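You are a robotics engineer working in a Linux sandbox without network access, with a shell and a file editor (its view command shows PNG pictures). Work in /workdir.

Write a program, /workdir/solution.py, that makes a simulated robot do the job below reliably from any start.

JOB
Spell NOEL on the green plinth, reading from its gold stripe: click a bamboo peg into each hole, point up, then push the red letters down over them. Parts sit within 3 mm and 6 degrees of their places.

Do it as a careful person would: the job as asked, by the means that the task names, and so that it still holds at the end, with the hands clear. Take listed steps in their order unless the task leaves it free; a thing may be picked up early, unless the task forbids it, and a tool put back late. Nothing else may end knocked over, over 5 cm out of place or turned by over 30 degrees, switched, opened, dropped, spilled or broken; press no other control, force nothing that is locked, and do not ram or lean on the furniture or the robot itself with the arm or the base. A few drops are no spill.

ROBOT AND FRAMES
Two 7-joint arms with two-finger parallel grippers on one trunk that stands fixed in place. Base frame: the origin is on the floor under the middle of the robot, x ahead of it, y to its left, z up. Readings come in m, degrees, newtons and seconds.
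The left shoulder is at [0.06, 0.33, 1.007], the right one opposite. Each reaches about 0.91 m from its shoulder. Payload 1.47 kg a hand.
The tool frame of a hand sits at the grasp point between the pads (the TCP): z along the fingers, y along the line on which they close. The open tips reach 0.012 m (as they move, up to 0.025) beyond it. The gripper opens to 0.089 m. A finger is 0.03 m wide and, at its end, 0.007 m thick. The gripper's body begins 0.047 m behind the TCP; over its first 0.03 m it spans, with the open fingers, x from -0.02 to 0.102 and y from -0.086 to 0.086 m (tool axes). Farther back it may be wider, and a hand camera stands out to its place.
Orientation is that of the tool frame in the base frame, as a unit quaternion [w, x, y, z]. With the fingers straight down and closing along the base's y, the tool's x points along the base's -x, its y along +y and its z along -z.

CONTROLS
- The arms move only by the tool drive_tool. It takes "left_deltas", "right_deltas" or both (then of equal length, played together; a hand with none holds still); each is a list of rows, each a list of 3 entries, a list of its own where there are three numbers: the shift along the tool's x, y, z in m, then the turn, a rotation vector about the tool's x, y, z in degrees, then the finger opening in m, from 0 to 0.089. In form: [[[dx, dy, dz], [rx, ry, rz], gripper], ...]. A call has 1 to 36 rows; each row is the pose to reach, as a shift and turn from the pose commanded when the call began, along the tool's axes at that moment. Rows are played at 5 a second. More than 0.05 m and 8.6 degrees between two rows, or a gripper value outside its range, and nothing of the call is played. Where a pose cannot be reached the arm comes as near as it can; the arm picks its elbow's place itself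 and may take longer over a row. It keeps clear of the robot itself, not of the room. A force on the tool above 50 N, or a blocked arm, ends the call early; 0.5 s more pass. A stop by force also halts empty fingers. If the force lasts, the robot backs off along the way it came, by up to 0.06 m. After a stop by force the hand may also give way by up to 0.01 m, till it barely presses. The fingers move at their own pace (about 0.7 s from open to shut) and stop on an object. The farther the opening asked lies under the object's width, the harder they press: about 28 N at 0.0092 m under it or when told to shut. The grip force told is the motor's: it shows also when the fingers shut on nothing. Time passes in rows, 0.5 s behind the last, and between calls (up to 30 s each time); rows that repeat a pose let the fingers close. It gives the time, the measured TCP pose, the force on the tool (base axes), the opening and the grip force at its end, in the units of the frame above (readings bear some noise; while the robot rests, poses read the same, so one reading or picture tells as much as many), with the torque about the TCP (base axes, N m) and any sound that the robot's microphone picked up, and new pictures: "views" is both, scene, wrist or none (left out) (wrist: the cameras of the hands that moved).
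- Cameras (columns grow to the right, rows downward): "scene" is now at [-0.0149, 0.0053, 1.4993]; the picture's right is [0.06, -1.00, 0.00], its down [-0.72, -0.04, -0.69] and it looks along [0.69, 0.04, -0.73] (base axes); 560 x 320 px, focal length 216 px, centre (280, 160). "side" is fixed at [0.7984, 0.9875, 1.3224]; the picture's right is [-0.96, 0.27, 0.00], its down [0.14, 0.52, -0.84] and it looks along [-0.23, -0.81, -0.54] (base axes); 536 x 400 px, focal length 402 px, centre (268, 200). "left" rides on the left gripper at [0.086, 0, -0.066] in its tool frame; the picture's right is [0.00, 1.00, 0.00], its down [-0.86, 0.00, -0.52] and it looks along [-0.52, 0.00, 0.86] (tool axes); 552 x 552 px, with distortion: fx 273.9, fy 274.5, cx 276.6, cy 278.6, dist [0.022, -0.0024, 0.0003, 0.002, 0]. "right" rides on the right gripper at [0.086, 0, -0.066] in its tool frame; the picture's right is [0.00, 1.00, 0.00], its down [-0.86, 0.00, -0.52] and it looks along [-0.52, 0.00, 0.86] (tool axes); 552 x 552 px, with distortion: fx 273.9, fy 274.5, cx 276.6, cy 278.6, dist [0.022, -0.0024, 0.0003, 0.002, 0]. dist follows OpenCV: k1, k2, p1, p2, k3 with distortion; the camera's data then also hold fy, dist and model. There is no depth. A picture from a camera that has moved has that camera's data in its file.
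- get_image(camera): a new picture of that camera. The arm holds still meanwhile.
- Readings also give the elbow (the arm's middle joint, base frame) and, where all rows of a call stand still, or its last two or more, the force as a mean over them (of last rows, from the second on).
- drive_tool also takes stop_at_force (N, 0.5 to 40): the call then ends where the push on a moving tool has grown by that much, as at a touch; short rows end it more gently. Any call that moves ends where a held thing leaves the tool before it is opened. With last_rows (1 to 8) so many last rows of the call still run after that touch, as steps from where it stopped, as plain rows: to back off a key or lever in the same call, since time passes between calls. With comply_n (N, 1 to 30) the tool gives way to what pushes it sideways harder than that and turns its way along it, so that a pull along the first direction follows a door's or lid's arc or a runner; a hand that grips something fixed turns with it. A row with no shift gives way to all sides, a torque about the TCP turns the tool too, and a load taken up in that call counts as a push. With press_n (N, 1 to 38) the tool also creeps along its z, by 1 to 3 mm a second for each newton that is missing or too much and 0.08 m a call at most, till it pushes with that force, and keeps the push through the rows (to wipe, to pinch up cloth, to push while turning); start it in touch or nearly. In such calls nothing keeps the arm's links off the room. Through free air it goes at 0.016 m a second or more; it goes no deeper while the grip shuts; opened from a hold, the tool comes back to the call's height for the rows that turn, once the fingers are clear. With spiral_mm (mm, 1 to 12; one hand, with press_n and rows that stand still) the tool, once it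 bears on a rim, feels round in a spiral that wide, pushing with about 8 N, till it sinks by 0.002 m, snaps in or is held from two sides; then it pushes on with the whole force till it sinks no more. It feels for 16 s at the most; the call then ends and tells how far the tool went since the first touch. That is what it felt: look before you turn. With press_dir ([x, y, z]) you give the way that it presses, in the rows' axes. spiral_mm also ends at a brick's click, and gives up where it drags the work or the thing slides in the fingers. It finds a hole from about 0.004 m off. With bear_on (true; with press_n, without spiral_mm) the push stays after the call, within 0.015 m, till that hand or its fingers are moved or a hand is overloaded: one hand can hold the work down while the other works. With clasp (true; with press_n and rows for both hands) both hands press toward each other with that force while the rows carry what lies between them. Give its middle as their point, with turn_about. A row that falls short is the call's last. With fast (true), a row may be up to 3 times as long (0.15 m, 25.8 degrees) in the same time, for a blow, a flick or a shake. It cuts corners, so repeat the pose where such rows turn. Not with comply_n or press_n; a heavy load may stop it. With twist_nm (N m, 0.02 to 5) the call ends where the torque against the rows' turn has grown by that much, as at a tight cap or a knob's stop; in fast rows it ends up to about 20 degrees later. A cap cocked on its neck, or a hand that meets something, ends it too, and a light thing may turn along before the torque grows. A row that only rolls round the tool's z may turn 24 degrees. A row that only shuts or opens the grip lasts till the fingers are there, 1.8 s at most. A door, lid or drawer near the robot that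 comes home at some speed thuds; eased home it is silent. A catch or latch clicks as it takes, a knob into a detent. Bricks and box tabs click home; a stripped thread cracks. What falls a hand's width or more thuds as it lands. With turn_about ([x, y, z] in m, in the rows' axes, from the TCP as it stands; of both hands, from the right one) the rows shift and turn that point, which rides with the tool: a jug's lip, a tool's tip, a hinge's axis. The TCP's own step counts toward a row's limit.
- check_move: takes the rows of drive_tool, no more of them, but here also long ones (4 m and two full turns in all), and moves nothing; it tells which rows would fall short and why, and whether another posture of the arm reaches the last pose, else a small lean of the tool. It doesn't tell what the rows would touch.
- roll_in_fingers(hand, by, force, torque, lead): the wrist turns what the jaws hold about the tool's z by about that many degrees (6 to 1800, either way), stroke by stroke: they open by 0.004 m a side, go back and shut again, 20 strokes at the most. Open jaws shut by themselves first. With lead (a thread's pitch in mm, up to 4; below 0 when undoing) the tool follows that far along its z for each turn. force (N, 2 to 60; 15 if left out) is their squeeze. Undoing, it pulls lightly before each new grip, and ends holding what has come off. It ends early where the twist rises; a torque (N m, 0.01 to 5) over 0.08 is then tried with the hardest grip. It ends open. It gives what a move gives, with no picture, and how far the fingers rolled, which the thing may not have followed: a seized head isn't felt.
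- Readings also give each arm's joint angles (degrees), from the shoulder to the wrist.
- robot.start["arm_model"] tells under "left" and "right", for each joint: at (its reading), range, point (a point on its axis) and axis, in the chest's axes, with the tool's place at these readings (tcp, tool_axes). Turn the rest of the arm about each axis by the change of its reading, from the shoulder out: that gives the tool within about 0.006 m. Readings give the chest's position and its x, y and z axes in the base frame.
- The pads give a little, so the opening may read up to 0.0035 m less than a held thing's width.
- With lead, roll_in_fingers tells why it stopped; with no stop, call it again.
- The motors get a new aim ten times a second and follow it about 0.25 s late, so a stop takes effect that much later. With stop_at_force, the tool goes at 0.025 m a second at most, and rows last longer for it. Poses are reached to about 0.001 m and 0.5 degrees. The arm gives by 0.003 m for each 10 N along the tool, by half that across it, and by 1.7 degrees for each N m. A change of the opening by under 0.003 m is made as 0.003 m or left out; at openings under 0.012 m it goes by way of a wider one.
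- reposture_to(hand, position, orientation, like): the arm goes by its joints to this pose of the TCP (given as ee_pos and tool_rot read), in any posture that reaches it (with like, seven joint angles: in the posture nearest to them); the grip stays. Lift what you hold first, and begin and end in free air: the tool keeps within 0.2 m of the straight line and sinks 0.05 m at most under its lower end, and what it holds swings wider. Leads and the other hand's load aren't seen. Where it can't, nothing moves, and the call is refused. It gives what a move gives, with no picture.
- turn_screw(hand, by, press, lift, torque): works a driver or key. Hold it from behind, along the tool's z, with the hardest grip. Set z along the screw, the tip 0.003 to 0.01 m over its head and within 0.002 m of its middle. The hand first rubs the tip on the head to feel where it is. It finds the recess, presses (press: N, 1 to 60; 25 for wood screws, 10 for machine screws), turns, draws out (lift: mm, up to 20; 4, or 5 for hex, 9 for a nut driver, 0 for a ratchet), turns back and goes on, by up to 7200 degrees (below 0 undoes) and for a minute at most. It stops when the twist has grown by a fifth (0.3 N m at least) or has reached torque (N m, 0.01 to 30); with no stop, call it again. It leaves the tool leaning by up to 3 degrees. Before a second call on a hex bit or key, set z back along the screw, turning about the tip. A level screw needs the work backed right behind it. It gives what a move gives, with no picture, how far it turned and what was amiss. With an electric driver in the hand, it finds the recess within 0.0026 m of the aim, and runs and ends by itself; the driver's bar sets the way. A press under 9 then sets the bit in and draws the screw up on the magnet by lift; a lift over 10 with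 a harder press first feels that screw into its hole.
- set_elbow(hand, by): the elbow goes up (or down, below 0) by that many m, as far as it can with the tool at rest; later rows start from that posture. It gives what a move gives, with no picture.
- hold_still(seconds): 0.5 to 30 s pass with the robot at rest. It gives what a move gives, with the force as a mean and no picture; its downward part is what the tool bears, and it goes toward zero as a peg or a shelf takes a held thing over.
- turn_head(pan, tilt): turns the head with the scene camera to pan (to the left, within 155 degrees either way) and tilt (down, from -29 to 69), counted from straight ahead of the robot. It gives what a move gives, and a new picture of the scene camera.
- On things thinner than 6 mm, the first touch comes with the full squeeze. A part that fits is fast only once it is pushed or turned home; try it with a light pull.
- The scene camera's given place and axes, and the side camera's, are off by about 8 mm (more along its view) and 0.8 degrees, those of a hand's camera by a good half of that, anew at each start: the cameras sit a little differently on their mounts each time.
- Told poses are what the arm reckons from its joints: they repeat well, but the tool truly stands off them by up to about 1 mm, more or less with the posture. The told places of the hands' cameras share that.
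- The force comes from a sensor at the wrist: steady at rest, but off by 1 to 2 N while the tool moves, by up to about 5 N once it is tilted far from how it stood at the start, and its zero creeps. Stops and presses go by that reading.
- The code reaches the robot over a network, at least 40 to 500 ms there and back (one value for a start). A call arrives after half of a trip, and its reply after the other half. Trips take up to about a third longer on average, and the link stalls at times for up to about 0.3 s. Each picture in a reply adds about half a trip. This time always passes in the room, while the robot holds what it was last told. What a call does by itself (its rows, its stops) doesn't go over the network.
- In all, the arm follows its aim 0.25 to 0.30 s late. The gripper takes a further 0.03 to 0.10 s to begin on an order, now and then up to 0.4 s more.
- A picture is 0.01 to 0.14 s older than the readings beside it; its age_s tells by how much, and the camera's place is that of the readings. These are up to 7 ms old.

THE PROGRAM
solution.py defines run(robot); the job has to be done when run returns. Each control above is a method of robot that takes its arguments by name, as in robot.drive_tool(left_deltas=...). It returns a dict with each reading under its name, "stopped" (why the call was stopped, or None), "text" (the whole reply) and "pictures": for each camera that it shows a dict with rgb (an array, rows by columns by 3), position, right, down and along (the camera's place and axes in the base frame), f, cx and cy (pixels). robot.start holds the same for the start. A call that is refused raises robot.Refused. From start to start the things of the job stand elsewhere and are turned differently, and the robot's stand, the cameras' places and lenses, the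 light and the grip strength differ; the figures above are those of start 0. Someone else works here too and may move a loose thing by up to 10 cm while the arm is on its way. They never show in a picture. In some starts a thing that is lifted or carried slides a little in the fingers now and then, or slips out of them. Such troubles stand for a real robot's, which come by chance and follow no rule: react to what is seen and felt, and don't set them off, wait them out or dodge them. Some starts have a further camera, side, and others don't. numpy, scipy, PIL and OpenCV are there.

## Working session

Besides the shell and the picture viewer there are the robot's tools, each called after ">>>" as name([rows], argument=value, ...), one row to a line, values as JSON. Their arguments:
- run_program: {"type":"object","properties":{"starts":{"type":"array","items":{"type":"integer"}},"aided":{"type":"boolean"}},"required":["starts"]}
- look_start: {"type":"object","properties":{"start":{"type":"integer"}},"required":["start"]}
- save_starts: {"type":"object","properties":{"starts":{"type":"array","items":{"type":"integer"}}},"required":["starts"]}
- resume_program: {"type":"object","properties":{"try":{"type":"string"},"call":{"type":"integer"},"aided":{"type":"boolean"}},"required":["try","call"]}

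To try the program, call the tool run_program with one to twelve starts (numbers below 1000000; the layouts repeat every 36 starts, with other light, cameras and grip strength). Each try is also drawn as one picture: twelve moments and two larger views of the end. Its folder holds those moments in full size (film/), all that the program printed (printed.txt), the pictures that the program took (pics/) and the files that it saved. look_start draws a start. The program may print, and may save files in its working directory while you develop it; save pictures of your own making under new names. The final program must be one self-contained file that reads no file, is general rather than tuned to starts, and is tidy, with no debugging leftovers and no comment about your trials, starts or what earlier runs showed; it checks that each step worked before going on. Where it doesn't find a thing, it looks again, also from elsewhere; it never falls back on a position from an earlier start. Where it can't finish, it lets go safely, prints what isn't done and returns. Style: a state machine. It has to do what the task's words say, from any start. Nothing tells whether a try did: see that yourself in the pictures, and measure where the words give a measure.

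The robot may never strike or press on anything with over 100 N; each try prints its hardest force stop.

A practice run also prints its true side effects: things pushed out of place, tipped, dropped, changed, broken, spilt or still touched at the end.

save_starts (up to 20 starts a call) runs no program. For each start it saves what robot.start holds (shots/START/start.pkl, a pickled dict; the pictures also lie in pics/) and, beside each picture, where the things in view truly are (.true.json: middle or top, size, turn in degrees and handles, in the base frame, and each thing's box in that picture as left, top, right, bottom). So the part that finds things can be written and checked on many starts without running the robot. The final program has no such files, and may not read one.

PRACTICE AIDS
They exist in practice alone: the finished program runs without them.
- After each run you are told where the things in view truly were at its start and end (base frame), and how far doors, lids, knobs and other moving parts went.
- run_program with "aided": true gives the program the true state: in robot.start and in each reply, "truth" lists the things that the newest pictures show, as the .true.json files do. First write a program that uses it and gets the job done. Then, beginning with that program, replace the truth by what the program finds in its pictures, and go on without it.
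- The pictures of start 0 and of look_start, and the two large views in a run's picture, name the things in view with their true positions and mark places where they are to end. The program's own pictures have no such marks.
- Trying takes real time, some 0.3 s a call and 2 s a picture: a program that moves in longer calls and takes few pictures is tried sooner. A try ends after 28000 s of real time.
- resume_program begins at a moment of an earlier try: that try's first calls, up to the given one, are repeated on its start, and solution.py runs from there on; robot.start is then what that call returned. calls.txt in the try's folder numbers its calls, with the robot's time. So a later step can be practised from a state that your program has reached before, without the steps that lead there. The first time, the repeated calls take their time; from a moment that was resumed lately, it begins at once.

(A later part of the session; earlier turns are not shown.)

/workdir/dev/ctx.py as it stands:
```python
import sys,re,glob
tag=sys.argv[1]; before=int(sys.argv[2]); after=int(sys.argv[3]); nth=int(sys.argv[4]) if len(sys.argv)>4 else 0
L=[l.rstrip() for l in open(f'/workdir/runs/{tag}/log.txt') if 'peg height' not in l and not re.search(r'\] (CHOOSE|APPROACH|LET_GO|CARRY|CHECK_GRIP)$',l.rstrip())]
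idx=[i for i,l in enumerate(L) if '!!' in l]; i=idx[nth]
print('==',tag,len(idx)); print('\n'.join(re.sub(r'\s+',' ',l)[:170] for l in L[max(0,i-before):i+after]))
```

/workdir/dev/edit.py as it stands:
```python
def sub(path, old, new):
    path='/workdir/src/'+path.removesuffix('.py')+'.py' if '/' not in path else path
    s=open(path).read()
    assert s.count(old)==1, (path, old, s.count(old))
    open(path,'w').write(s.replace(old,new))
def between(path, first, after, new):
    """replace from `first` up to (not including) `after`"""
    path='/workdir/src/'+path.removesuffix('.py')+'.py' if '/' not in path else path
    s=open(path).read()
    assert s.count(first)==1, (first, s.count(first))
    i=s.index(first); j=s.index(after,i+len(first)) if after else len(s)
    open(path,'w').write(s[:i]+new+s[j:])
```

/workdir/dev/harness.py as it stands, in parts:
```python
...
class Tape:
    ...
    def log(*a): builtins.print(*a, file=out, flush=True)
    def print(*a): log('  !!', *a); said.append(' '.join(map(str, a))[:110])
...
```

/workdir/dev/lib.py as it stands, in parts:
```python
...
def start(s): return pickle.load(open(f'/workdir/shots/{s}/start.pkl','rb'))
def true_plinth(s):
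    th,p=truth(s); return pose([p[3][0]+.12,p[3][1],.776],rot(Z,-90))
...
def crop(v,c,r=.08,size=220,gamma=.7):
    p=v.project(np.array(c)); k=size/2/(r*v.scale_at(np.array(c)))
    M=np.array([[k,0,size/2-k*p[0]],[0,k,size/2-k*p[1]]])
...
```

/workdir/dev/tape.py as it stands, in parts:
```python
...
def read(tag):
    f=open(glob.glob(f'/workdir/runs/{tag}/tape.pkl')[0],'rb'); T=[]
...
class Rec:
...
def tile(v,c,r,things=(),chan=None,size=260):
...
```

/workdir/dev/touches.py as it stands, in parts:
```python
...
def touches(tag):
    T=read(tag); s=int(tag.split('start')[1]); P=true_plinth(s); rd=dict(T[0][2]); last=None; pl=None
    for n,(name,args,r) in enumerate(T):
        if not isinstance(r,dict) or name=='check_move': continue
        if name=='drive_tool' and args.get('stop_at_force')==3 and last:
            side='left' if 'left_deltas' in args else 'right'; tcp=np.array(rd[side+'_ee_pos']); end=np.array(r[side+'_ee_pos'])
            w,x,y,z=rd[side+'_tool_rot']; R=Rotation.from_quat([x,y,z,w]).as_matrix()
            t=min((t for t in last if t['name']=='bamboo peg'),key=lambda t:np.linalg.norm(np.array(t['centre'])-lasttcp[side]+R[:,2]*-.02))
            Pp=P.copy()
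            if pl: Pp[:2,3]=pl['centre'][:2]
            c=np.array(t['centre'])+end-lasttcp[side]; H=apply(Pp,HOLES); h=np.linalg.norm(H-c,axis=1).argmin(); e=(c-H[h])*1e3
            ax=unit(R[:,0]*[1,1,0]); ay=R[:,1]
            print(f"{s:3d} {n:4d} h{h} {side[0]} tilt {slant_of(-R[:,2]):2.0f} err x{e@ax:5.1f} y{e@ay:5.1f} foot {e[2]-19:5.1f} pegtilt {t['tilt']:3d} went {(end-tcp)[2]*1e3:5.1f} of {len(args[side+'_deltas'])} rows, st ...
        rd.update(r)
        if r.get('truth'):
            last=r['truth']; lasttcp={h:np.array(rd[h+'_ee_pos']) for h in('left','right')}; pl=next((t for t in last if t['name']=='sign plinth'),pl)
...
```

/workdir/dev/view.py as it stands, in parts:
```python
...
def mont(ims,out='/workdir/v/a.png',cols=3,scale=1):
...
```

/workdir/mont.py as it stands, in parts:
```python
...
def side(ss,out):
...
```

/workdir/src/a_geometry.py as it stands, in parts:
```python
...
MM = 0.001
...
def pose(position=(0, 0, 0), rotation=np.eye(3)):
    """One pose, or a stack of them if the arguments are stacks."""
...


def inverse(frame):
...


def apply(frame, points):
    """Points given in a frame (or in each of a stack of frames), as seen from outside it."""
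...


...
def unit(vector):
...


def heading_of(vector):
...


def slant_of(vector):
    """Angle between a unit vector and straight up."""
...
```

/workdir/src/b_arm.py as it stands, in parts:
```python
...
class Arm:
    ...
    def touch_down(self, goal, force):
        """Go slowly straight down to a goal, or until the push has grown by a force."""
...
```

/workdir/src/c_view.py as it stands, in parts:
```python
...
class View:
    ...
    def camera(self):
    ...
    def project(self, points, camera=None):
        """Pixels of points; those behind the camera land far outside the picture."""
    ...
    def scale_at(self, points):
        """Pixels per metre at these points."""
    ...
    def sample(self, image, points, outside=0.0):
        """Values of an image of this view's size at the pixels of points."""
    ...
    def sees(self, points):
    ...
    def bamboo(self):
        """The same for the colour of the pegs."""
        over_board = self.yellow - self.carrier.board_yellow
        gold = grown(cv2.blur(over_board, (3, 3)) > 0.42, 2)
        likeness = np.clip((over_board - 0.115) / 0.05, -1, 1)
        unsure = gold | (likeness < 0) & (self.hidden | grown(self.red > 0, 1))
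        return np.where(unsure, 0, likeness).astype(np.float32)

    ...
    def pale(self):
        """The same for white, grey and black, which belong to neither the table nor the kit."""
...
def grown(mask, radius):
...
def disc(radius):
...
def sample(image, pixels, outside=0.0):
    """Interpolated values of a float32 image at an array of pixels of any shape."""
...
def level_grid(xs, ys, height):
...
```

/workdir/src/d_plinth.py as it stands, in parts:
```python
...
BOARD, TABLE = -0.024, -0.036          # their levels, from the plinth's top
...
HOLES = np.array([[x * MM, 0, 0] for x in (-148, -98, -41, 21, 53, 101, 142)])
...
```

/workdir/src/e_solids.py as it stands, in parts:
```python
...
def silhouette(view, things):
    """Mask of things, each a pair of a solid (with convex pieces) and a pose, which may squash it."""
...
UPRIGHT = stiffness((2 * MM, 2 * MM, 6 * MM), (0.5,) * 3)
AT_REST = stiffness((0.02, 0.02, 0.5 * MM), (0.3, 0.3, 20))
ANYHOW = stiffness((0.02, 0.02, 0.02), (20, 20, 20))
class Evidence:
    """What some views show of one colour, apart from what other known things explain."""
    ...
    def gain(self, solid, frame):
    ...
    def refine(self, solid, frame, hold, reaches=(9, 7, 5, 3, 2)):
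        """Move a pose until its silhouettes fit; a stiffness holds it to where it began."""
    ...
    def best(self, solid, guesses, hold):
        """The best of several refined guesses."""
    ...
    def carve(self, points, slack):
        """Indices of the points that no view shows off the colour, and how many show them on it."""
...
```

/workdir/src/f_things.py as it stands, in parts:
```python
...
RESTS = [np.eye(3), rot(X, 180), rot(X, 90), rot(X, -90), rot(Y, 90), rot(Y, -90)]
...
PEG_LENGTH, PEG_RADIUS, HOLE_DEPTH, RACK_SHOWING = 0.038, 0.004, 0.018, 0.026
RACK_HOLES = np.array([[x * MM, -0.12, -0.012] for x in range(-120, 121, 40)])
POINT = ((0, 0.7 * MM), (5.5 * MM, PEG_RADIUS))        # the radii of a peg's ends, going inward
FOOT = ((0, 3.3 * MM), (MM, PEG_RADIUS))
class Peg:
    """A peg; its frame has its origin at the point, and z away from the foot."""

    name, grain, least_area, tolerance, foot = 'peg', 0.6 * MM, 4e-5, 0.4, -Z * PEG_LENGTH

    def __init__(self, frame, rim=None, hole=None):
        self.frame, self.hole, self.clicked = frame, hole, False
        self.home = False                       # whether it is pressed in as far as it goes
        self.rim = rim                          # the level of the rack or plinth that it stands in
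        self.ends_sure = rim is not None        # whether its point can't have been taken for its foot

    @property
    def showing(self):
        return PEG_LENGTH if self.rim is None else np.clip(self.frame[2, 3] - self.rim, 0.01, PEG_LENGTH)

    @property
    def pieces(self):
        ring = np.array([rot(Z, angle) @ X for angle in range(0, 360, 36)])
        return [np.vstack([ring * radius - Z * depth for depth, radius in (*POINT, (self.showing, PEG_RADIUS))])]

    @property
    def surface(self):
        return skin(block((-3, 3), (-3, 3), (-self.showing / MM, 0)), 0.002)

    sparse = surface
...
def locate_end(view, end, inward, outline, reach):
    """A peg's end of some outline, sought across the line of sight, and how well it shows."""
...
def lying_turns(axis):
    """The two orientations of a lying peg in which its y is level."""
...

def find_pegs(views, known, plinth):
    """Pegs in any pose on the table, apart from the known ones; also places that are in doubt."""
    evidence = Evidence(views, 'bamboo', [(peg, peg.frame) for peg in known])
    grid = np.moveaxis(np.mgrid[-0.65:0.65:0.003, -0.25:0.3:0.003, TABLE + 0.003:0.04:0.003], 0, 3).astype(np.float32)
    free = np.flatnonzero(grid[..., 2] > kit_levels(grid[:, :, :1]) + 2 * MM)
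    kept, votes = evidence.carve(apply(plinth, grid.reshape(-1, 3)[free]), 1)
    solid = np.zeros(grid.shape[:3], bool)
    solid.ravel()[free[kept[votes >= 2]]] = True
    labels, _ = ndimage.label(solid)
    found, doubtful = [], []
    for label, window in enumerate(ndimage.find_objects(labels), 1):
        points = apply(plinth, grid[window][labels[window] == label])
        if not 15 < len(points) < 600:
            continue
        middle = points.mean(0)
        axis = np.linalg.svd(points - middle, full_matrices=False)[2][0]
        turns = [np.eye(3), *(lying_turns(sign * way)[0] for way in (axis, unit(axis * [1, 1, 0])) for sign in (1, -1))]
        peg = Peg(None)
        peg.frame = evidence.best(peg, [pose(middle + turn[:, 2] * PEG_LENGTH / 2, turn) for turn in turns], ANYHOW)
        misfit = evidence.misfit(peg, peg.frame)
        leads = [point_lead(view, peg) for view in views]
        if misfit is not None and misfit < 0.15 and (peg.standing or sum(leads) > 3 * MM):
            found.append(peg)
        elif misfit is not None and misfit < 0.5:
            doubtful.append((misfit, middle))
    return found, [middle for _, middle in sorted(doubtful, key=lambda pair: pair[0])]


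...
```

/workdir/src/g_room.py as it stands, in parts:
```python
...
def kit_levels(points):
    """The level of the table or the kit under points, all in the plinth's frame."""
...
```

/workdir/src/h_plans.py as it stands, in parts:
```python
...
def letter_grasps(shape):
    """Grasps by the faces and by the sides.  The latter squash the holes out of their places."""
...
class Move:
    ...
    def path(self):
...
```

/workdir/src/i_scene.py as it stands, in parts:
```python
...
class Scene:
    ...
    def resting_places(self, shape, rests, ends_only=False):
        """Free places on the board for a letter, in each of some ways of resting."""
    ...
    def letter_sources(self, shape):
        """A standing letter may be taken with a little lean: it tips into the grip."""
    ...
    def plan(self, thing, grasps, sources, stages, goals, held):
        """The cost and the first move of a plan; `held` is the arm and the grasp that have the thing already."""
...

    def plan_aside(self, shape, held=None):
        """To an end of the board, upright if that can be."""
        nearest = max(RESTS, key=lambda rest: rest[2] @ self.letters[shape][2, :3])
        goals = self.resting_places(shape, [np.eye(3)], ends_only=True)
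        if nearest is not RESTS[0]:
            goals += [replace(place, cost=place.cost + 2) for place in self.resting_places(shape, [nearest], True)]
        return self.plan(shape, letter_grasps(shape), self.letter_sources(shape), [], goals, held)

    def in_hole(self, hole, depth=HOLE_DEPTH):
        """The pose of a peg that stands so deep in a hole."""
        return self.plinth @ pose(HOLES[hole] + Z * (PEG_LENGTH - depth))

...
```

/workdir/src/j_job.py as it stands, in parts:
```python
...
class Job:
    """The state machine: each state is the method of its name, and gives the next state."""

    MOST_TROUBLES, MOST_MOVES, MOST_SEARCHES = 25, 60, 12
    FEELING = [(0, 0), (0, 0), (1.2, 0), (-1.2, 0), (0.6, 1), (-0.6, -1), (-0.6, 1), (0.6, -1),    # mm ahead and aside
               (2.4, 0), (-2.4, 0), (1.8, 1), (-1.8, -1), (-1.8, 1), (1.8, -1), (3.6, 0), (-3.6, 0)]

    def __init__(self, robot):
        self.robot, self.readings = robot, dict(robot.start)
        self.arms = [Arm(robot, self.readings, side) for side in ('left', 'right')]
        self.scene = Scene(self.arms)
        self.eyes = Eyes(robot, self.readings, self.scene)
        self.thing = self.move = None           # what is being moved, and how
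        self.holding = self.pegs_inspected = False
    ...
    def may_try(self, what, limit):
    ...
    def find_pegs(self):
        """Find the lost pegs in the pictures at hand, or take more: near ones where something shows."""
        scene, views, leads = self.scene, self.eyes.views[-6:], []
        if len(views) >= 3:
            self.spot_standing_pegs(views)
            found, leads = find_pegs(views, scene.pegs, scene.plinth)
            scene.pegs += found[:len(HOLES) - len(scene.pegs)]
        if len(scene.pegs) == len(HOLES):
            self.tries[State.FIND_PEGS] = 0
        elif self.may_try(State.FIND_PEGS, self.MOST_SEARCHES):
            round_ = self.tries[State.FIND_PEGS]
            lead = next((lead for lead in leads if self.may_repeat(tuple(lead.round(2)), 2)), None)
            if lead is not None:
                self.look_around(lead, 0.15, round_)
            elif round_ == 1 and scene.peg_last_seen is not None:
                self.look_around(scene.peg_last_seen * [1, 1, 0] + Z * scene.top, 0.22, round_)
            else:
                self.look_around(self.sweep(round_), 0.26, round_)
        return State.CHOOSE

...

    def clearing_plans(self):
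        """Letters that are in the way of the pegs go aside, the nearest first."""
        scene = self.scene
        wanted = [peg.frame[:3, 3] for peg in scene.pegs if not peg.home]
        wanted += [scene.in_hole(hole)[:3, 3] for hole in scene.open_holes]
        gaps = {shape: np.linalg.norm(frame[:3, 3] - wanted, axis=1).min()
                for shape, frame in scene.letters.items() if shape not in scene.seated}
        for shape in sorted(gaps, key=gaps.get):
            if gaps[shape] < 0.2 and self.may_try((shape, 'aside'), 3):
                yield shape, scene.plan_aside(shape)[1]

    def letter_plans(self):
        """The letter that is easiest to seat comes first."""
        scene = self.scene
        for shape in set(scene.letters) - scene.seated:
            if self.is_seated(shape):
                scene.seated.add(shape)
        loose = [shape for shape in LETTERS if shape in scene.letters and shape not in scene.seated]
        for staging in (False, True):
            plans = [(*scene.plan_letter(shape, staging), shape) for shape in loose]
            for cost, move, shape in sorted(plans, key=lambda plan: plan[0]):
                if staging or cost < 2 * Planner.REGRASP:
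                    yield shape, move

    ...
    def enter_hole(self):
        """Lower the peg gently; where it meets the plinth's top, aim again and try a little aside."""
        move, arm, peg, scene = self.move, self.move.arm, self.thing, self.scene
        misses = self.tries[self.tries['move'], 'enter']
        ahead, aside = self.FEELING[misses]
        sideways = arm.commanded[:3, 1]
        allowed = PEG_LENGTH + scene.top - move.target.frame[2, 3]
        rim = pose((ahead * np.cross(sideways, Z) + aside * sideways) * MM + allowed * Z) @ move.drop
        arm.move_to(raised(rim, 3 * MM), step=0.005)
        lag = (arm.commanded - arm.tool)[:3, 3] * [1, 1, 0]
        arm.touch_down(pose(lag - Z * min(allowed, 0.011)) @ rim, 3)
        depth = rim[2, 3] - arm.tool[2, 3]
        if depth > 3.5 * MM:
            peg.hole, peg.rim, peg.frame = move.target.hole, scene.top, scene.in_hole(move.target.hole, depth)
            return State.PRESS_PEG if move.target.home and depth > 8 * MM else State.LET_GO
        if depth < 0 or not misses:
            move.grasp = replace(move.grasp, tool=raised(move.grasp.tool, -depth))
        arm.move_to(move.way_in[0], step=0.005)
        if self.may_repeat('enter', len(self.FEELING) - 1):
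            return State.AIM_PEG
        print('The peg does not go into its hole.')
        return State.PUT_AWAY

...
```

```bash
cd /workdir && cat > dev/t33.py <<'E'
from tape import *
np.set_printoptions(linewidth=200,suppress=True,precision=3)
def local(v):
    over=v.yellow-v.carrier.board_yellow
    like=((np.abs(cv2.blur(over,(3,3)))<0.08)&~v.hidden).astype(np.float32)
    return over-cv2.blur(over*like,(41,41))/(cv2.blur(like,(41,41))+0.05)
for tag in ('019_start1','019_start2','019_start3','019_start21','019_start34','019_start12','016_start9','016_start0','016_start5','016_start8','016_start10','016_start14'):
    R=Rec(tag,200); P=R.P; G=[[],[]]; pale=[[],[]]
    board=apply(P,np.vstack([level_grid(np.arange(-.36,.36,.003),np.r_[np.arange(-.175,-.15,.003),np.arange(-.09,-.055,.003)],BOARD).reshape(-1,3)]))
    for n,v in R.V.items():
        L=local(v); over=v.yellow-v.carrier.board_yellow
        pegs=[(Peg(pose(np.array(t['centre'])+Z*.019)),pose(np.array(t['centre'])+Z*.019)) for t in v.truth if t['name']=='bamboo peg']
        bad=grown(silhouette(v,pegs),5)|grown(v.red>0,6)|v.hidden|grown(v.green,3)
        ok=v.sample(bad,board,1)<.1
        for k,im in enumerate((over,L)): G[k].append(v.sample(im,board[ok]))
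        if n<35:
            pts=apply(P,RACK_HOLES[[0,6]]+Z*.013); ok=v.sees(pts)&(v.sample(v.red,pts)<0)&(v.scale_at(pts)>700)
            for k,im in enumerate((over,L)): pale[k].append(v.sample(im,pts[ok]))
    print(tag,*[np.percentile(np.concatenate(g),[50,90,97,99]) for g in G],'pale',*[np.percentile(np.concatenate(g),[10,50]) for g in pale])
E
python dev/t33.py
```

```text
019_start1 [0.006 0.036 0.047 0.055] [-0.     0.021  0.031  0.038] pale [0.138 0.158] [0.131 0.159]
019_start2 [-0.001  0.029  0.041  0.051] [0.001 0.024 0.034 0.042] pale [0.139 0.174] [0.146 0.178]
019_start3 [-0.004  0.031  0.044  0.054] [-0.     0.021  0.032  0.039] pale [0.141 0.162] [0.124 0.175]
019_start21 [0.009 0.042 0.057 0.067] [0.002 0.022 0.032 0.04 ] pale [0.123 0.141] [0.118 0.15 ]
019_start34 [-0.004  0.032  0.049  0.059] [-0.001  0.02   0.03   0.038] pale [0.125 0.148] [0.129 0.159]
019_start12 [0.006 0.04  0.051 0.059] [0.003 0.025 0.033 0.039] pale [0.129 0.154] [0.111 0.174]
016_start9 [0.006 0.041 0.053 0.061] [-0.     0.025  0.035  0.044] pale [0.144 0.151] [0.13  0.162]
016_start0 [0.003 0.034 0.048 0.058] [0.001 0.023 0.032 0.038] pale [0.128 0.157] [0.118 0.159]
016_start5 [0.007 0.041 0.054 0.063] [-0.001  0.023  0.033  0.04 ] pale [0.152 0.17 ] [0.125 0.18 ]
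016_start8 [0.006 0.041 0.053 0.062] [0.    0.026 0.037 0.046] pale [0.147 0.177] [0.141 0.179]
016_start10 [0.011 0.047 0.059 0.067] [0.002 0.028 0.039 0.047] pale [0.144 0.155] [0.128 0.161]
016_start14 [-0.004  0.035  0.05   0.06 ] [-0.     0.024  0.036  0.044] pale [0.135 0.156] [0.129 0.155]
```

```bash
cd /workdir && python dev/ctx.py 016_start9 8 14; python - <<'E'
import sys; sys.path.insert(0,'/workdir/dev')
from tape import *
for d in sorted(glob.glob('runs/01[69]_*')):
    tag=os.path.basename(d); T=read(tag); P=true_plinth(int(tag.split('start')[1])); seen=set()
    for n,(name,args,r) in enumerate(T):
        if isinstance(r,dict) and r.get('stopped') and 'left the tool' in r['stopped']: print(tag,n,r['stopped'][:100])
        if isinstance(r,dict) and r.get('truth'):
            for t in r['truth']:
                if t['name']=='bamboo peg' and t['tilt']>50:
                    c=(apply(inverse(P),t['centre'])*1e3).round(); key=tuple((c/8).round())
                    if key not in seen and c[2]<8: seen.add(key); print('   ',tag,n,c,t['tilt'],t.get('yaw'))
E
```

```text
== 016_start9 2
192s [113] PRESS_PEG
 [114] drive_tool {'stopped': 'row 16 (left hand): it sank and bears again, or is held from two sides; the com', 'rst touch': [-0.0008, -0.0001, -0.0077], 'heard': 'snap'
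 off [-0.1, -0.8, -2.4] [0.0, -0.3, 0.6] w 7.9
 MOVE peg left 30/129 > 30/126 from [80.0, -120.0, 14.0] to [101.0, 0.0, 20.0] lean 0 rows 4
 measure peg misfit 0.0 err [0.7, 0.4, 0.6] tilt 0/0
205s [122] GRIP
 w 7.9
 [125] drive_tool {'stopped': 'row 7 (left hand): the held thing left the tool; the commanded pose is now the '}
 !! CARRY: the left hand did not get there (stopped in row 7 (left hand): the held thing left the tool; the commanded pose is now the measured one)
210s [125] RECOVER
210s [125] PUT_AWAY
210s [125] FIND_PEGS
234s [140] FIND_PEGS
260s [152] FIND_PEGS
 loose [-175.7, -26.1, -0.7] heading -112 err [-23.1, 34.1, -18.0] tilt 20/0
 MOVE peg right 15/75 > 15/81 from [120.0, -120.0, 14.0] to [142.0, 0.0, 20.0] lean 0 rows 4
 measure peg misfit 0.018 err [0.7, 0.4, 0.6] tilt 0/0
266s [157] GRIP
 w 7.9
 firm True [-0.2, 1.1] misfit 0.0 cam low nominal err [0.3, 0.3, 0.3] tilt 0/1
272s [161] PRESS_PEG
 [163] drive_tool {'stopped': 'row 15 (right hand): it sank and bears again, or is held from two sides; the co', 'rst touch': [0.0001, -0.0001, -0.0132], 'heard': 'snap'}
    016_start0 91 [-269.   -5.  -20.] 90 -55.0
    016_start0 124 [-279.  -35.  -19.] 88 -1.0
    016_start0 138 [-300.  -23.   -5.] 179 -16.0
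    016_start0 230 [-267.  -42.   -5.] 175 -10.0
    016_start0 264 [-284.  -30.  -19.] 89 -40.0
    016_start0 271 [-279.  -33.   -1.] 91 61.0
    016_start0 322 [-280.   10.  -20.] 90 -30.0
    016_start0 390 [39. -7.  4.] 90 21.0
    016_start2 109 [85.  2.  4.] 90 172.0
    016_start21 129 [49. -4.  4.] 90 -134.0
    016_start3 62 [-109.  -11.    4.] 90 -138.0
    016_start3 123 [-14.  -9.   4.] 90 167.0
    016_start3 170 [-111.  -12.    4.] 90 40.0
    016_start3 170 [-42.  -4.   2.] 175 -133.0
    016_start3 177 [-262. -117.   -5.] 171 -133.0
    016_start3 178 [-281. -116.  -20.] 90 176.0
016_start9 125 stopped in row 7 (left hand): the held thing left the tool; the commanded pose is now the measured o
    016_start9 125 [ 95. -87. -20.] 90 -117.0
    019_start12 324 [-263.  -28.  -20.] 90 157.0
    019_start12 326 [-224.  -31.  -20.] 90 169.0
    019_start2 582 [-252. -121.  -20.] 90 -29.0
    019_start2 592 [-261. -136.  -20.] 90 -29.0
    019_start34 442 [-245.   31.  -20.] 90 -78.0
    019_start34 445 [-243.   32.  -20.] 90 -79.0
    019_start34 445 [-225.   -3.  -20.] 90 73.0
```

```bash
cd /workdir && cat dev/edit.py && cat > dev/p.py <<'E'
from edit import *
sub('c_view.py','likeness = np.clip((over_board - 0.115) / 0.05, -1, 1)','likeness = np.clip((over_board - 0.085) / 0.035, -1, 1)')
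s=open('/workdir/src/f_things.py').read()
s=s[:s.index('def find_pegs(')]+'''def peg_at(middle, axis):
    """The pose of a peg with this middle and this direction from its foot to its point."""
    return pose(middle + axis * PEG_LENGTH / 2, np.eye(3) if axis[2] > 0.999 else lying_turns(axis)[0])


def rests(frame, plinth):
    """Whether a peg at this pose bears on the table or the kit, without reaching into them."""
    line = apply(inverse(plinth) @ frame, np.linspace(0.1, 0.9, 9)[:, None] * Peg.foot)
    return 0 < (line[:, 2] - kit_levels(line)).min() < 2.2 * PEG_RADIUS


def yellow_lumps(evidence, plinth):
    """The middles and long axes of lumps on the table that look like bamboo from all sides."""
    grid = np.moveaxis(np.mgrid[-0.65:0.65:0.003, -0.25:0.3:0.003, TABLE + 0.003:0.04:0.003], 0, 3).astype(np.float32)
    heights = grid[..., 2] - kit_levels(grid[:, :, :1])
    free = np.flatnonzero((heights > 2 * MM) & (heights < PEG_LENGTH + 4 * MM))
    kept, votes = evidence.carve(apply(plinth, grid.reshape(-1, 3)[free]), 1)
    solid = np.zeros(grid.shape[:3], bool)
    solid.ravel()[free[kept[votes >= 2]]] = True
    labels, _ = ndimage.label(solid)
    for label, window in enumerate(ndimage.find_objects(labels), 1):
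        inside = labels[window] == label
        points = apply(plinth, grid[window][inside])
        if 15 < len(points) < 600 and heights[window][inside].min() < 0.009:
            yield points.mean(0), np.linalg.svd(points - points.mean(0), full_matrices=False)[2][0]


def find_pegs(views, known, plinth):
    """Pegs at rest that the views show beyond doubt, apart from the known ones; also places that are in doubt."""
    evidence = Evidence(views, 'bamboo', [(peg, peg.frame) for peg in known])
    found, doubtful = [], []
    for middle, axis in yellow_lumps(evidence, plinth):
        ground = middle * [1, 1, 0] + Z * (plinth[2, 3] + kit_levels(apply(inverse(plinth), middle)))
        peg, level = Peg(None), unit(axis * [1, 1, 0])
        fits = [(evidence.best(peg, [peg_at(place, axis)], hold), favour) for place, axis, hold, favour in (
            (ground + Z * PEG_RADIUS, level, AT_REST, 1.0), (ground + Z * PEG_LENGTH / 2, Z, AT_REST, 1.0),
            (middle, axis, ANYHOW, 0.93))]
        peg.frame = max(fits, key=lambda fit: fit[1] * evidence.gain(peg, fit[0]) * rests(fit[0], plinth))[0]
        lead = sum(point_lead(view, peg) for view in views)
        if lead < 0:
            peg.frame = evidence.refine(peg, peg_at(apply(peg.frame, peg.foot / 2), -peg.frame[:3, 2]), AT_REST)
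        misfit = evidence.misfit(peg, peg.frame)
        if misfit is not None and misfit < 0.4 and rests(peg.frame, plinth):
            (found if misfit < 0.08 and abs(lead) > 0.04 else doubtful).append((misfit, peg))
    found, doubtful = (sorted(pairs, key=lambda pair: pair[0]) for pairs in (found, doubtful))
    return [peg for _, peg in found], [apply(peg.frame, peg.foot / 2) for _, peg in doubtful]


def point_lead(view, peg):
    """How much better a peg's ends fit as they are than changed round, if a view shows them near and from the side."""
    ends, axis = apply(peg.frame, [0 * Z, peg.foot]), peg.frame[:3, 2]
    sight = ends.mean(0) - view.camera[:3, 3]
    if np.linalg.norm(sight) > 0.25 or abs(unit(sight) @ axis) > 0.75 or not view.sees(ends).all():
        return 0.0
    scores = np.array([[locate_end(view, end, inward, outline, 5 * MM)[1] for outline in (POINT, FOOT)]
                       for end, inward in zip(ends, (-axis, axis))])
    return ((scores.max(1) > 0.8) * (scores @ [1, -1])) @ [1, -1]


'''
open('/workdir/src/f_things.py','w').write(s)
E
cd dev && python p.py && cd .. && cat > dev/t34.py <<'E'
from tape import *
np.set_printoptions(linewidth=200,suppress=True,precision=3)
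import re
def windows(tag):
    L=open(f'runs/{tag}/log.txt').read(); ev=re.findall(r'^\d+s \[(\d+)\] (\w+)',L,re.M)
    return [(int(a[0]),int(b[0])) for a,b in zip(ev,ev[1:]) if a[1]=='FIND_PEGS' and int(b[0])>int(a[0])]
def test(tag,most=6):
    W=windows(tag)
    if not W: return
    W=W[:most]; R=Rec(tag,W[-1][1]); P=R.P
    for k,(a,b) in enumerate(W):
        lo=W[k-1][0] if k and W[k-1][1]==a else a
        views=[v for n,v in R.V.items() if lo<n<=b]
        if len(views)<3: continue
        tr={tuple(np.round(t['centre'],2)):t for v in views for t in v.truth if t['name']=='bamboo peg'}.values()
        known=[]; loose=[]
        for t in tr:
            c=apply(inverse(P),t['centre'])
            if t['tilt']<10 and np.linalg.norm(HOLES[:,:2]-c[:2],axis=1).min()<.005: known.append(Peg(pose(t['centre']+Z*.019),P[2,3]))
            elif t['tilt']<10 and np.linalg.norm(RACK_HOLES[:,:2]-c[:2],axis=1).min()<.005: known.append(Peg(pose(t['centre']+Z*.019),P[2,3]-.012))
            else: loose.append(t)
        t0=time.time(); found,leads=find_pegs(views,known,P); ev=Evidence(views,'bamboo',[(p,p.frame) for p in known])
        def err(c):
            if not loose: return 'ghost %s'%(apply(inverse(P),c)*1e3).round()
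            t=min(loose,key=lambda t:np.linalg.norm(c-t['centre'])); e=(c-t['centre'])*1e3
            return f"OK{e.round(1)} {t['tilt']}/{t.get('yaw')}" if np.linalg.norm(e)<15 else 'ghost %s'%(apply(inverse(P),c)*1e3).round()
        print(tag,a,len(views),'loose',len(loose),'%.1fs'%(time.time()-t0),'FOUND',[f"{err(apply(p.frame,p.foot/2))} me {slant_of(p.frame[:3,2]):.0f}/{heading_of(p.frame[:3,2]):.0f} mf {ev.misfit(p,p.frame):.3f} lead {[round(float(point_lead(v,p)),2) for v in views]}" for p in found],'LEADS',[err(c)[:24] for c in leads[:3]],len(leads),flush=True)
if __name__=='__main__':
    for pat in sys.argv[2:]:
        for d in sorted(glob.glob('runs/'+pat)): test(os.path.basename(d),int(sys.argv[1]))
E
python dev/t34.py 3 '016_*' 019_start2 019_start12 019_start34
```

```text
def sub(path, old, new):
    path='/workdir/src/'+path.removesuffix('.py')+'.py' if '/' not in path else path
    s=open(path).read()
    assert s.count(old)==1, (path, old, s.count(old))
    open(path,'w').write(s.replace(old,new))
def between(path, first, after, new):
    """replace from `first` up to (not including) `after`"""
    path='/workdir/src/'+path.removesuffix('.py')+'.py' if '/' not in path else path
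    s=open(path).read()
    assert s.count(first)==1, (first, s.count(first))
    i=s.index(first); j=s.index(after,i+len(first)) if after else len(s)
    open(path,'w').write(s[:i]+new+s[j:])
016_start0 92 3 loose 1 0.8s FOUND ['OK[-1.   0.1 -1. ] 90/-55.0 me 90/-144 mf 0.014 lead [0.18, 0.05, 0.05]'] LEADS [] 0
016_start0 103 6 loose 1 1.7s FOUND ['OK[-1.1 -0.4 -1. ] 90/-55.0 me 90/-144 mf 0.027 lead [0.18, 0.05, 0.05, 0.14, 0.03, -0.03]'] LEADS ['ghost [165. -62.  -5.]'] 1
016_start0 140 3 loose 1 0.8s FOUND ['OK[-1.2  1.3 -1. ] 180/-16.0 me 179/-17 mf 0.001 lead [0.03, 0.0, 0.04]'] LEADS ['ghost [-138.  -31.   -8.'] 1
016_start1 188 3 loose 0 1.1s FOUND [] LEADS ['ghost [-193.  -25.   -5.', 'ghost [ 47. -33.  -8.]'] 2
016_start1 233 3 loose 1 0.5s FOUND [] LEADS ['OK[1.1 0.8 0.9] 0/-75.0'] 1
016_start1 256 3 loose 1 0.5s FOUND [] LEADS [] 0
016_start12 180 3 loose 1 0.9s FOUND [] LEADS ['OK[ 0.4 -0.5  8.6] 4/-13'] 1
016_start12 196 3 loose 1 0.8s FOUND [] LEADS ['OK[ 0.8  0.  11.3] 4/-13'] 1
016_start12 214 3 loose 1 0.7s FOUND [] LEADS ['OK[ 0.5 -0.2  8.4] 4/-13', 'ghost [111. -31.   1.]'] 2
016_start2 112 3 loose 1 1.1s FOUND ['OK[-0.6 -0.2 -0.3] 90/172.0 me 90/80 mf 0.046 lead [0.0, 0.08, 0.03]'] LEADS [] 0
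016_start21 132 3 loose 1 0.6s FOUND ['OK[ 0.2  1.  -0.5] 90/-134.0 me 90/-43 mf 0.019 lead [0.06, 0.06, 0.0]'] LEADS [] 0
016_start21 140 4 loose 1 0.6s FOUND ['OK[ 0.2  1.  -0.5] 90/-134.0 me 90/-43 mf 0.019 lead [0.06, 0.06, 0.0, 0.0]'] LEADS [] 0
016_start21 144 4 loose 1 1.1s FOUND ['OK[ 0.9  1.2 -0.4] 90/-134.0 me 90/-44 mf 0.023 lead [0.0, 0.05, 0.08, 0.23]'] LEADS ['ghost [-123.  -29.    9.'] 1
016_start3 65 3 loose 1 1.0s FOUND [] LEADS ['OK[ 0.8 -0.3 -0.2] 90/-1'] 1
016_start3 77 6 loose 1 1.5s FOUND ['OK[0.8 0.2 0.8] 90/-138.0 me 90/132 mf 0.022 lead [-0.02, 0.05, -0.01, 0.0, -0.01, 0.07]'] LEADS [] 0
016_start3 89 6 loose 1 1.3s FOUND ['OK[ 1.1 -0.1  0.7] 90/-138.0 me 90/132 mf 0.026 lead [0.0, -0.01, 0.07, -0.01, 0.06, 0.03]'] LEADS ['ghost [ 55. -25.   4.]', 'ghost [   6. -107.  -20.'] 2
016_start9 125 3 loose 1 1.0s FOUND ['OK[0.8 0.8 0.4] 90/-117.0 me 90/-28 mf 0.055 lead [0.06, 0.15, 0.1]'] LEADS [] 0
016_start9 140 6 loose 1 1.0s FOUND [] LEADS ['OK[1.  0.9 0.5] 90/-117.'] 1
019_start2 154 3 loose 1 0.8s FOUND ['OK[-0.1  0.1  0.3] 0/-91.0 me 0/58 mf 0.002 lead [0.04, 0.0, 0.04]'] LEADS [] 0
019_start2 164 6 loose 1 1.4s FOUND ['OK[0.1 0.1 0.2] 0/-91.0 me 0/66 mf 0.003 lead [0.04, 0.0, 0.03, 0.0, 0.08, 0.0]'] LEADS ['ghost [-266.    6.  -20.'] 1
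019_start2 176 6 loose 1 1.9s FOUND ['OK[0.1 0.1 0.1] 0/-91.0 me 0/102 mf 0.002 lead [0.0, 0.08, 0.0, 0.06, 0.0, 0.05]'] LEADS ['ghost [-262.   23.  -20.', 'ghost [-273.  -22.  -20.', 'ghost [-169.  236.  -17.'] 3
019_start12 142 3 loose 1 0.8s FOUND ['OK[-1.  -0.6 -3.6] 0/-135.0 me 179/-5 mf 0.004 lead [0.11, 0.0, -0.03]'] LEADS ['ghost [-78. -32.  -8.]'] 1
019_start12 153 6 loose 1 1.4s FOUND [] LEADS ['OK[-0.9 -0.5 -1.2] 0/-13', 'ghost [-141. -154.  -16.'] 2
019_start12 163 6 loose 1 1.6s FOUND ['OK[-0.8 -0.5  0. ] 0/-135.0 me 0/161 mf 0.022 lead [0.0, 0.06, 0.0, 0.02, 0.0, 0.0]'] LEADS ['ghost [-138. -163.   -5.', 'ghost [-29. -26.   4.]'] 2
019_start34 108 3 loose 1 0.8s FOUND [] LEADS ['OK[-0.9 -0.  -2.9] 0/-89'] 1
019_start34 117 6 loose 1 1.2s FOUND ['OK[-1.  -0.1 -0.1] 0/-89.0 me 0/176 mf 0.008 lead [0.04, 0.0, -0.01, 0.0, 0.03, 0.0]'] LEADS ['ghost [102. -54.  -5.]', 'ghost [ 30. -86. -15.]', 'ghost [ 47. -67. -20.]'] 3
019_start34 290 3 loose 2 0.8s FOUND ['OK[-0.8 -0.1 -2.8] 0/-91.0 me 0/-62 mf 0.059 lead [0.03, 0.0, 0.02]'] LEADS ['OK[-1.2 -0.1 -0.2] 0/-89', 'ghost [-33. -36.  -8.]', 'ghost [-93. -38.  -8.]'] 3
```

```bash
cd /workdir && cat > dev/p.py <<'E'
from edit import *
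sub('f_things.py','''        lead = sum(point_lead(view, peg) for view in views)
''','''        lead = 1 if peg.standing else sum(point_lead(view, peg) for view in views)
''')
sub('f_things.py','(middle, axis, ANYHOW, 0.93))]','(middle, axis * np.sign(axis[2]), ANYHOW, 0.93))]')
E
cd dev && python p.py && cd .. && cat > dev/t30.py <<'E'
from tape import *
tiles=[]
for tag,lo,hi in (('016_start0',92,103),('016_start2',112,130),('016_start21',132,140),('016_start3',65,89),('016_start9',125,140)):
    R=Rec(tag,hi); P=R.P; V=[v for n,v in R.V.items() if n>lo][:6]
    t=[t for t in V[0].truth if t['name']=='bamboo peg' and t['tilt']>50][0]; c=np.array(t['centre'])
    known=[Peg(pose(np.array(t['centre'])+Z*.019),P[2,3]-.012) for t in V[0].truth if t['name']=='bamboo peg' and t['tilt']<10]
    f,l=find_pegs(V,known,P)
    for v in (V[-3:]):
        im=tile(v,c,.03,size=200); 
        if f:
            _,M=crop(v,c,.03,200); p=v.project(apply(f[0].frame,Z*.004))@M[:,:2].T+M[:,2]; cv2.circle(im,np.rint(p).astype(int).tolist(),3,(255,0,0),-1)
        tiles+=[im,tile(v,c,.03,chan='bamboo',size=200)]
mont(tiles,'v/a.png',6)
E
python dev/t30.py
```

```text
(no output)
```

View /workdir/v/a.png

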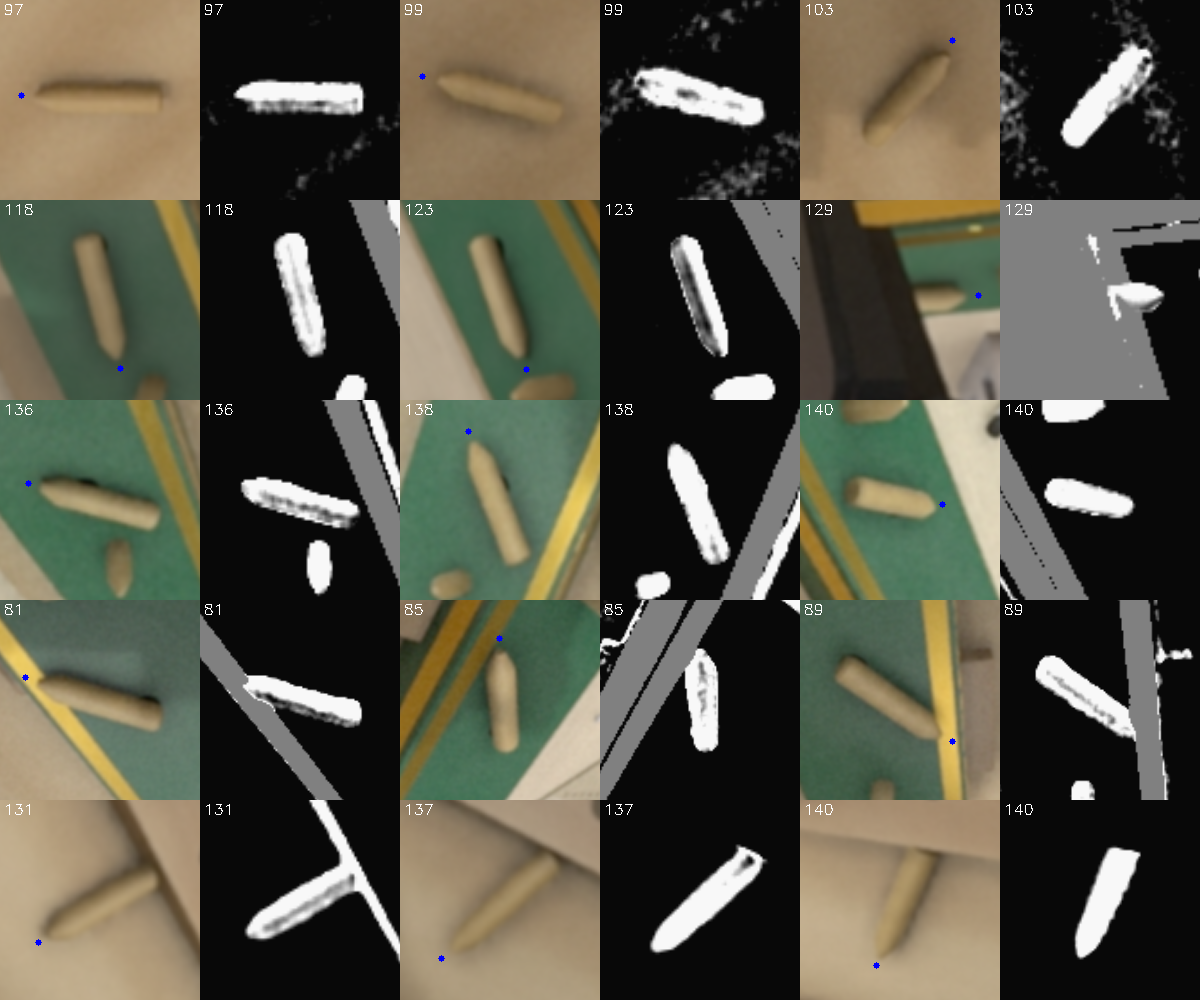

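```bash
cd /workdir && cat > dev/t35.py <<'E'
from tape import *
import re
np.set_printoptions(linewidth=200,suppress=True,precision=2)
def variant(thr,ramp,close):
    def bamboo(self):
        over_board = self.yellow - self.carrier.board_yellow
        gold = grown(cv2.blur(over_board, (3, 3)) > 0.42, 2)
        likeness = np.clip((over_board - thr) / ramp, -1, 1).astype(np.float32)
        if close: likeness=cv2.morphologyEx(likeness,cv2.MORPH_CLOSE,disc(close))
        unsure = gold | (likeness < 0) & (self.hidden | grown(self.red > 0, 1))
        return np.where(unsure, 0, likeness).astype(np.float32)
    return bamboo
VAR=[(.115,.05,0),(.085,.035,0),(.085,.035,2),(.09,.03,3)]
out={k:dict(rack=[],empty=[],hole=[],appr=[],h=[]) for k in VAR}
for tag in ('019_start1','019_start3','019_start21','016_start5','016_start8','016_start10','016_start14','016_start31'):
    L=open(f'runs/{tag}/log.txt').read(); ev=re.findall(r'^\d+s \[(\d+)\] (\w+)',L,re.M)
    W=[(int(a[0]),int(b[0]),a[1]) for a,b in zip(ev,ev[1:])]
    ins=[w for w in W if w[2]=='INSPECT_PEGS'][:1]
    R=Rec(tag,ins[0][1] if ins else 200); P=R.P
    for k in VAR:
        for v in R.V.values(): v.__dict__['bamboo']=variant(*k)(v)
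        def mf(views,peg,others,hold):
            e=Evidence(views,'bamboo',[(p,p.frame) for p in others if p is not peg]); f=e.refine(peg,peg.frame,hold); m=e.misfit(peg,f); return (np.nan if m is None else m),f
        S=list(R.V.values())[:12]; rack=[Peg(pose(s+Z*RACK_SHOWING),s[2]) for s in apply(P,RACK_HOLES)]; holes=[Peg(P@pose(h+Z*.02),P[2,3]) for h in HOLES]
        out[k]['rack']+=[mf(S,p,rack,UPRIGHT)[0] for p in rack]
        out[k]['empty']+=[mf(S,p,rack,UPRIGHT)[0] for p in holes]
        if ins:
            I=[v for n,v in R.V.items() if ins[0][0]<n<=ins[0][1]]
            r=[mf(I,p,holes,UPRIGHT) for p in holes]; out[k]['hole']+=[x[0] for x in r]; out[k]['h']+=[(x[1][2,3]-P[2,3]-.02)*1e3 for x in r]
            out[k]['empty']+=[mf(I,p,holes,UPRIGHT)[0] for p in rack]
for k in VAR:
    o=out[k]; print(k,'rack',np.nanpercentile(o['rack'],[50,90,100]),'hole',np.nanpercentile(o['hole'],[50,90,100]),'h',np.nanpercentile(o['h'],[0,10,50,90,100]),'empty',np.nanpercentile(o['empty'],[0,10,50]))
E
python dev/t35.py
```

```text
(0.115, 0.05, 0) rack [0.03 0.09 0.2 ] hole [0.02 0.61 0.91] h [-2.93 -1.82 -0.9   0.91  2.61] empty [0.64 0.77 0.95]
(0.085, 0.035, 0) rack [0.01 0.04 0.14] hole [0.01 0.13 0.29] h [-3.31 -2.43 -0.99 -0.2   1.94] empty [0.51 0.72 0.95]
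(0.085, 0.035, 2) rack [0.01 0.04 0.13] hole [0.01 0.11 0.26] h [-3.42 -2.1  -0.85 -0.2   1.97] empty [0.44 0.69 0.95]
(0.09, 0.03, 3) rack [0.01 0.03 0.13] hole [0.01 0.13 0.32] h [-3.66 -2.17 -0.92 -0.23  2.  ] empty [0.49 0.7  0.95]
```

```bash
cd /workdir && cat > dev/p.py <<'E'
from edit import *
sub('c_view.py','''        likeness = np.clip((over_board - 0.085) / 0.035, -1, 1)
''','''        likeness = cv2.morphologyEx(np.clip((over_board - 0.085) / 0.035, -1, 1), cv2.MORPH_CLOSE, disc(2))
''')
sub('f_things.py',"name, grain, least_area, tolerance, foot = 'peg', 0.6 * MM, 4e-5, 0.4, -Z * PEG_LENGTH","name, grain, least_area, foot = 'peg', 0.6 * MM, 4e-5, -Z * PEG_LENGTH")
sub('f_things.py','''    @property
    def showing(self):''','''    @property
    def tolerance(self):
        return 0.8 if self.clicked else 0.45

    @property
    def showing(self):''')
sub('j_job.py','''            scene.pegs += found[:len(HOLES) - len(scene.pegs)]
''','''            found = [peg for peg in found if self.may_try(tuple(peg.frame[:3, 3].round(2)), 4)]
            scene.pegs += found[:len(HOLES) - len(scene.pegs)]
''')
sub('j_job.py',"arm.touch_down(pose(lag - Z * min(allowed, 0.011)) @ rim, 3)","arm.touch_down(pose(lag - Z * min(allowed, 0.011)) @ rim, self.ENTRY_FORCE)")
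sub('j_job.py',"    MOST_TROUBLES, MOST_MOVES, MOST_SEARCHES = 25, 60, 12\n","    MOST_TROUBLES, MOST_MOVES, MOST_SEARCHES = 25, 60, 12\n    ENTRY_FORCE = 8\n")
between('j_job.py','    def clearing_plans(self):','    def letter_plans','''    def clearing_plans(self):
        """Letters that are in the way of the pegs go farther off, the nearest first."""
        scene = self.scene
        wanted = [peg.frame[:3, 3] for peg in scene.pegs if not peg.home]
        wanted += [scene.in_hole(hole)[:3, 3] for hole in scene.open_holes]

        def gap(frame):
            return np.linalg.norm(frame[:3, 3] - wanted, axis=1).min()

        for shape, frame in sorted(scene.letters.items(), key=lambda pair: gap(pair[1])):
            if shape not in scene.seated and gap(frame) < 0.2 and self.may_try((shape, 'aside'), 3):
                yield shape, scene.plan_aside(shape, suits=lambda place: gap(place) > gap(frame) + 0.04)[1]

''')
between('i_scene.py','    def plan_aside(self, shape, held=None):','    def in_hole','''    def plan_aside(self, shape, held=None, suits=lambda frame: True):
        """To an end of the board, upright if that can be."""
        nearest = max(RESTS, key=lambda rest: rest[2] @ self.letters[shape][2, :3])
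        goals = self.resting_places(shape, [np.eye(3)], ends_only=True)
        if nearest is not RESTS[0]:
            goals += [replace(place, cost=place.cost + 2) for place in self.resting_places(shape, [nearest], True)]
        goals = [goal for goal in goals if suits(goal.frame)]
        return self.plan(shape, letter_grasps(shape), self.letter_sources(shape), [], goals, held)

''')
E
cd dev && python p.py && cd .. && cat > dev/o_pegs.py <<'E'
PEGS_ONLY=True
DROPS={True:(0.25,2),False:(0,0)}
_instrument=instrument
def instrument(job,tape,log):
    job.ENTRY_FORCE=(8,12)[zlib.crc32(tape.start['pictures']['scene']['rgb'].tobytes())%2]; log('ENTRY',job.ENTRY_FORCE)
    _instrument(job,tape,log)
E
cat build.sh; ./build.sh dev dev/o_pegs.py; python -c "import solution"; sed -i "s/args.get('stop_at_force')==3/args.get('stop_at_force') in (3,8,12) and len(args.get('left_deltas') or args.get('right_deltas'))<=13/" dev/touches.py
```

```text
#!/bin/bash
# usage: build.sh [dev]
cd /workdir; cat src/*.py > solution.py; [ "$1" = dev ] && cat dev/harness.py $2 >> solution.py
mkdir -p backup; cp solution.py backup/$(date +%d_%H%M%S).py; python -m py_compile solution.py && wc -l solution.py
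2407 solution.py
```

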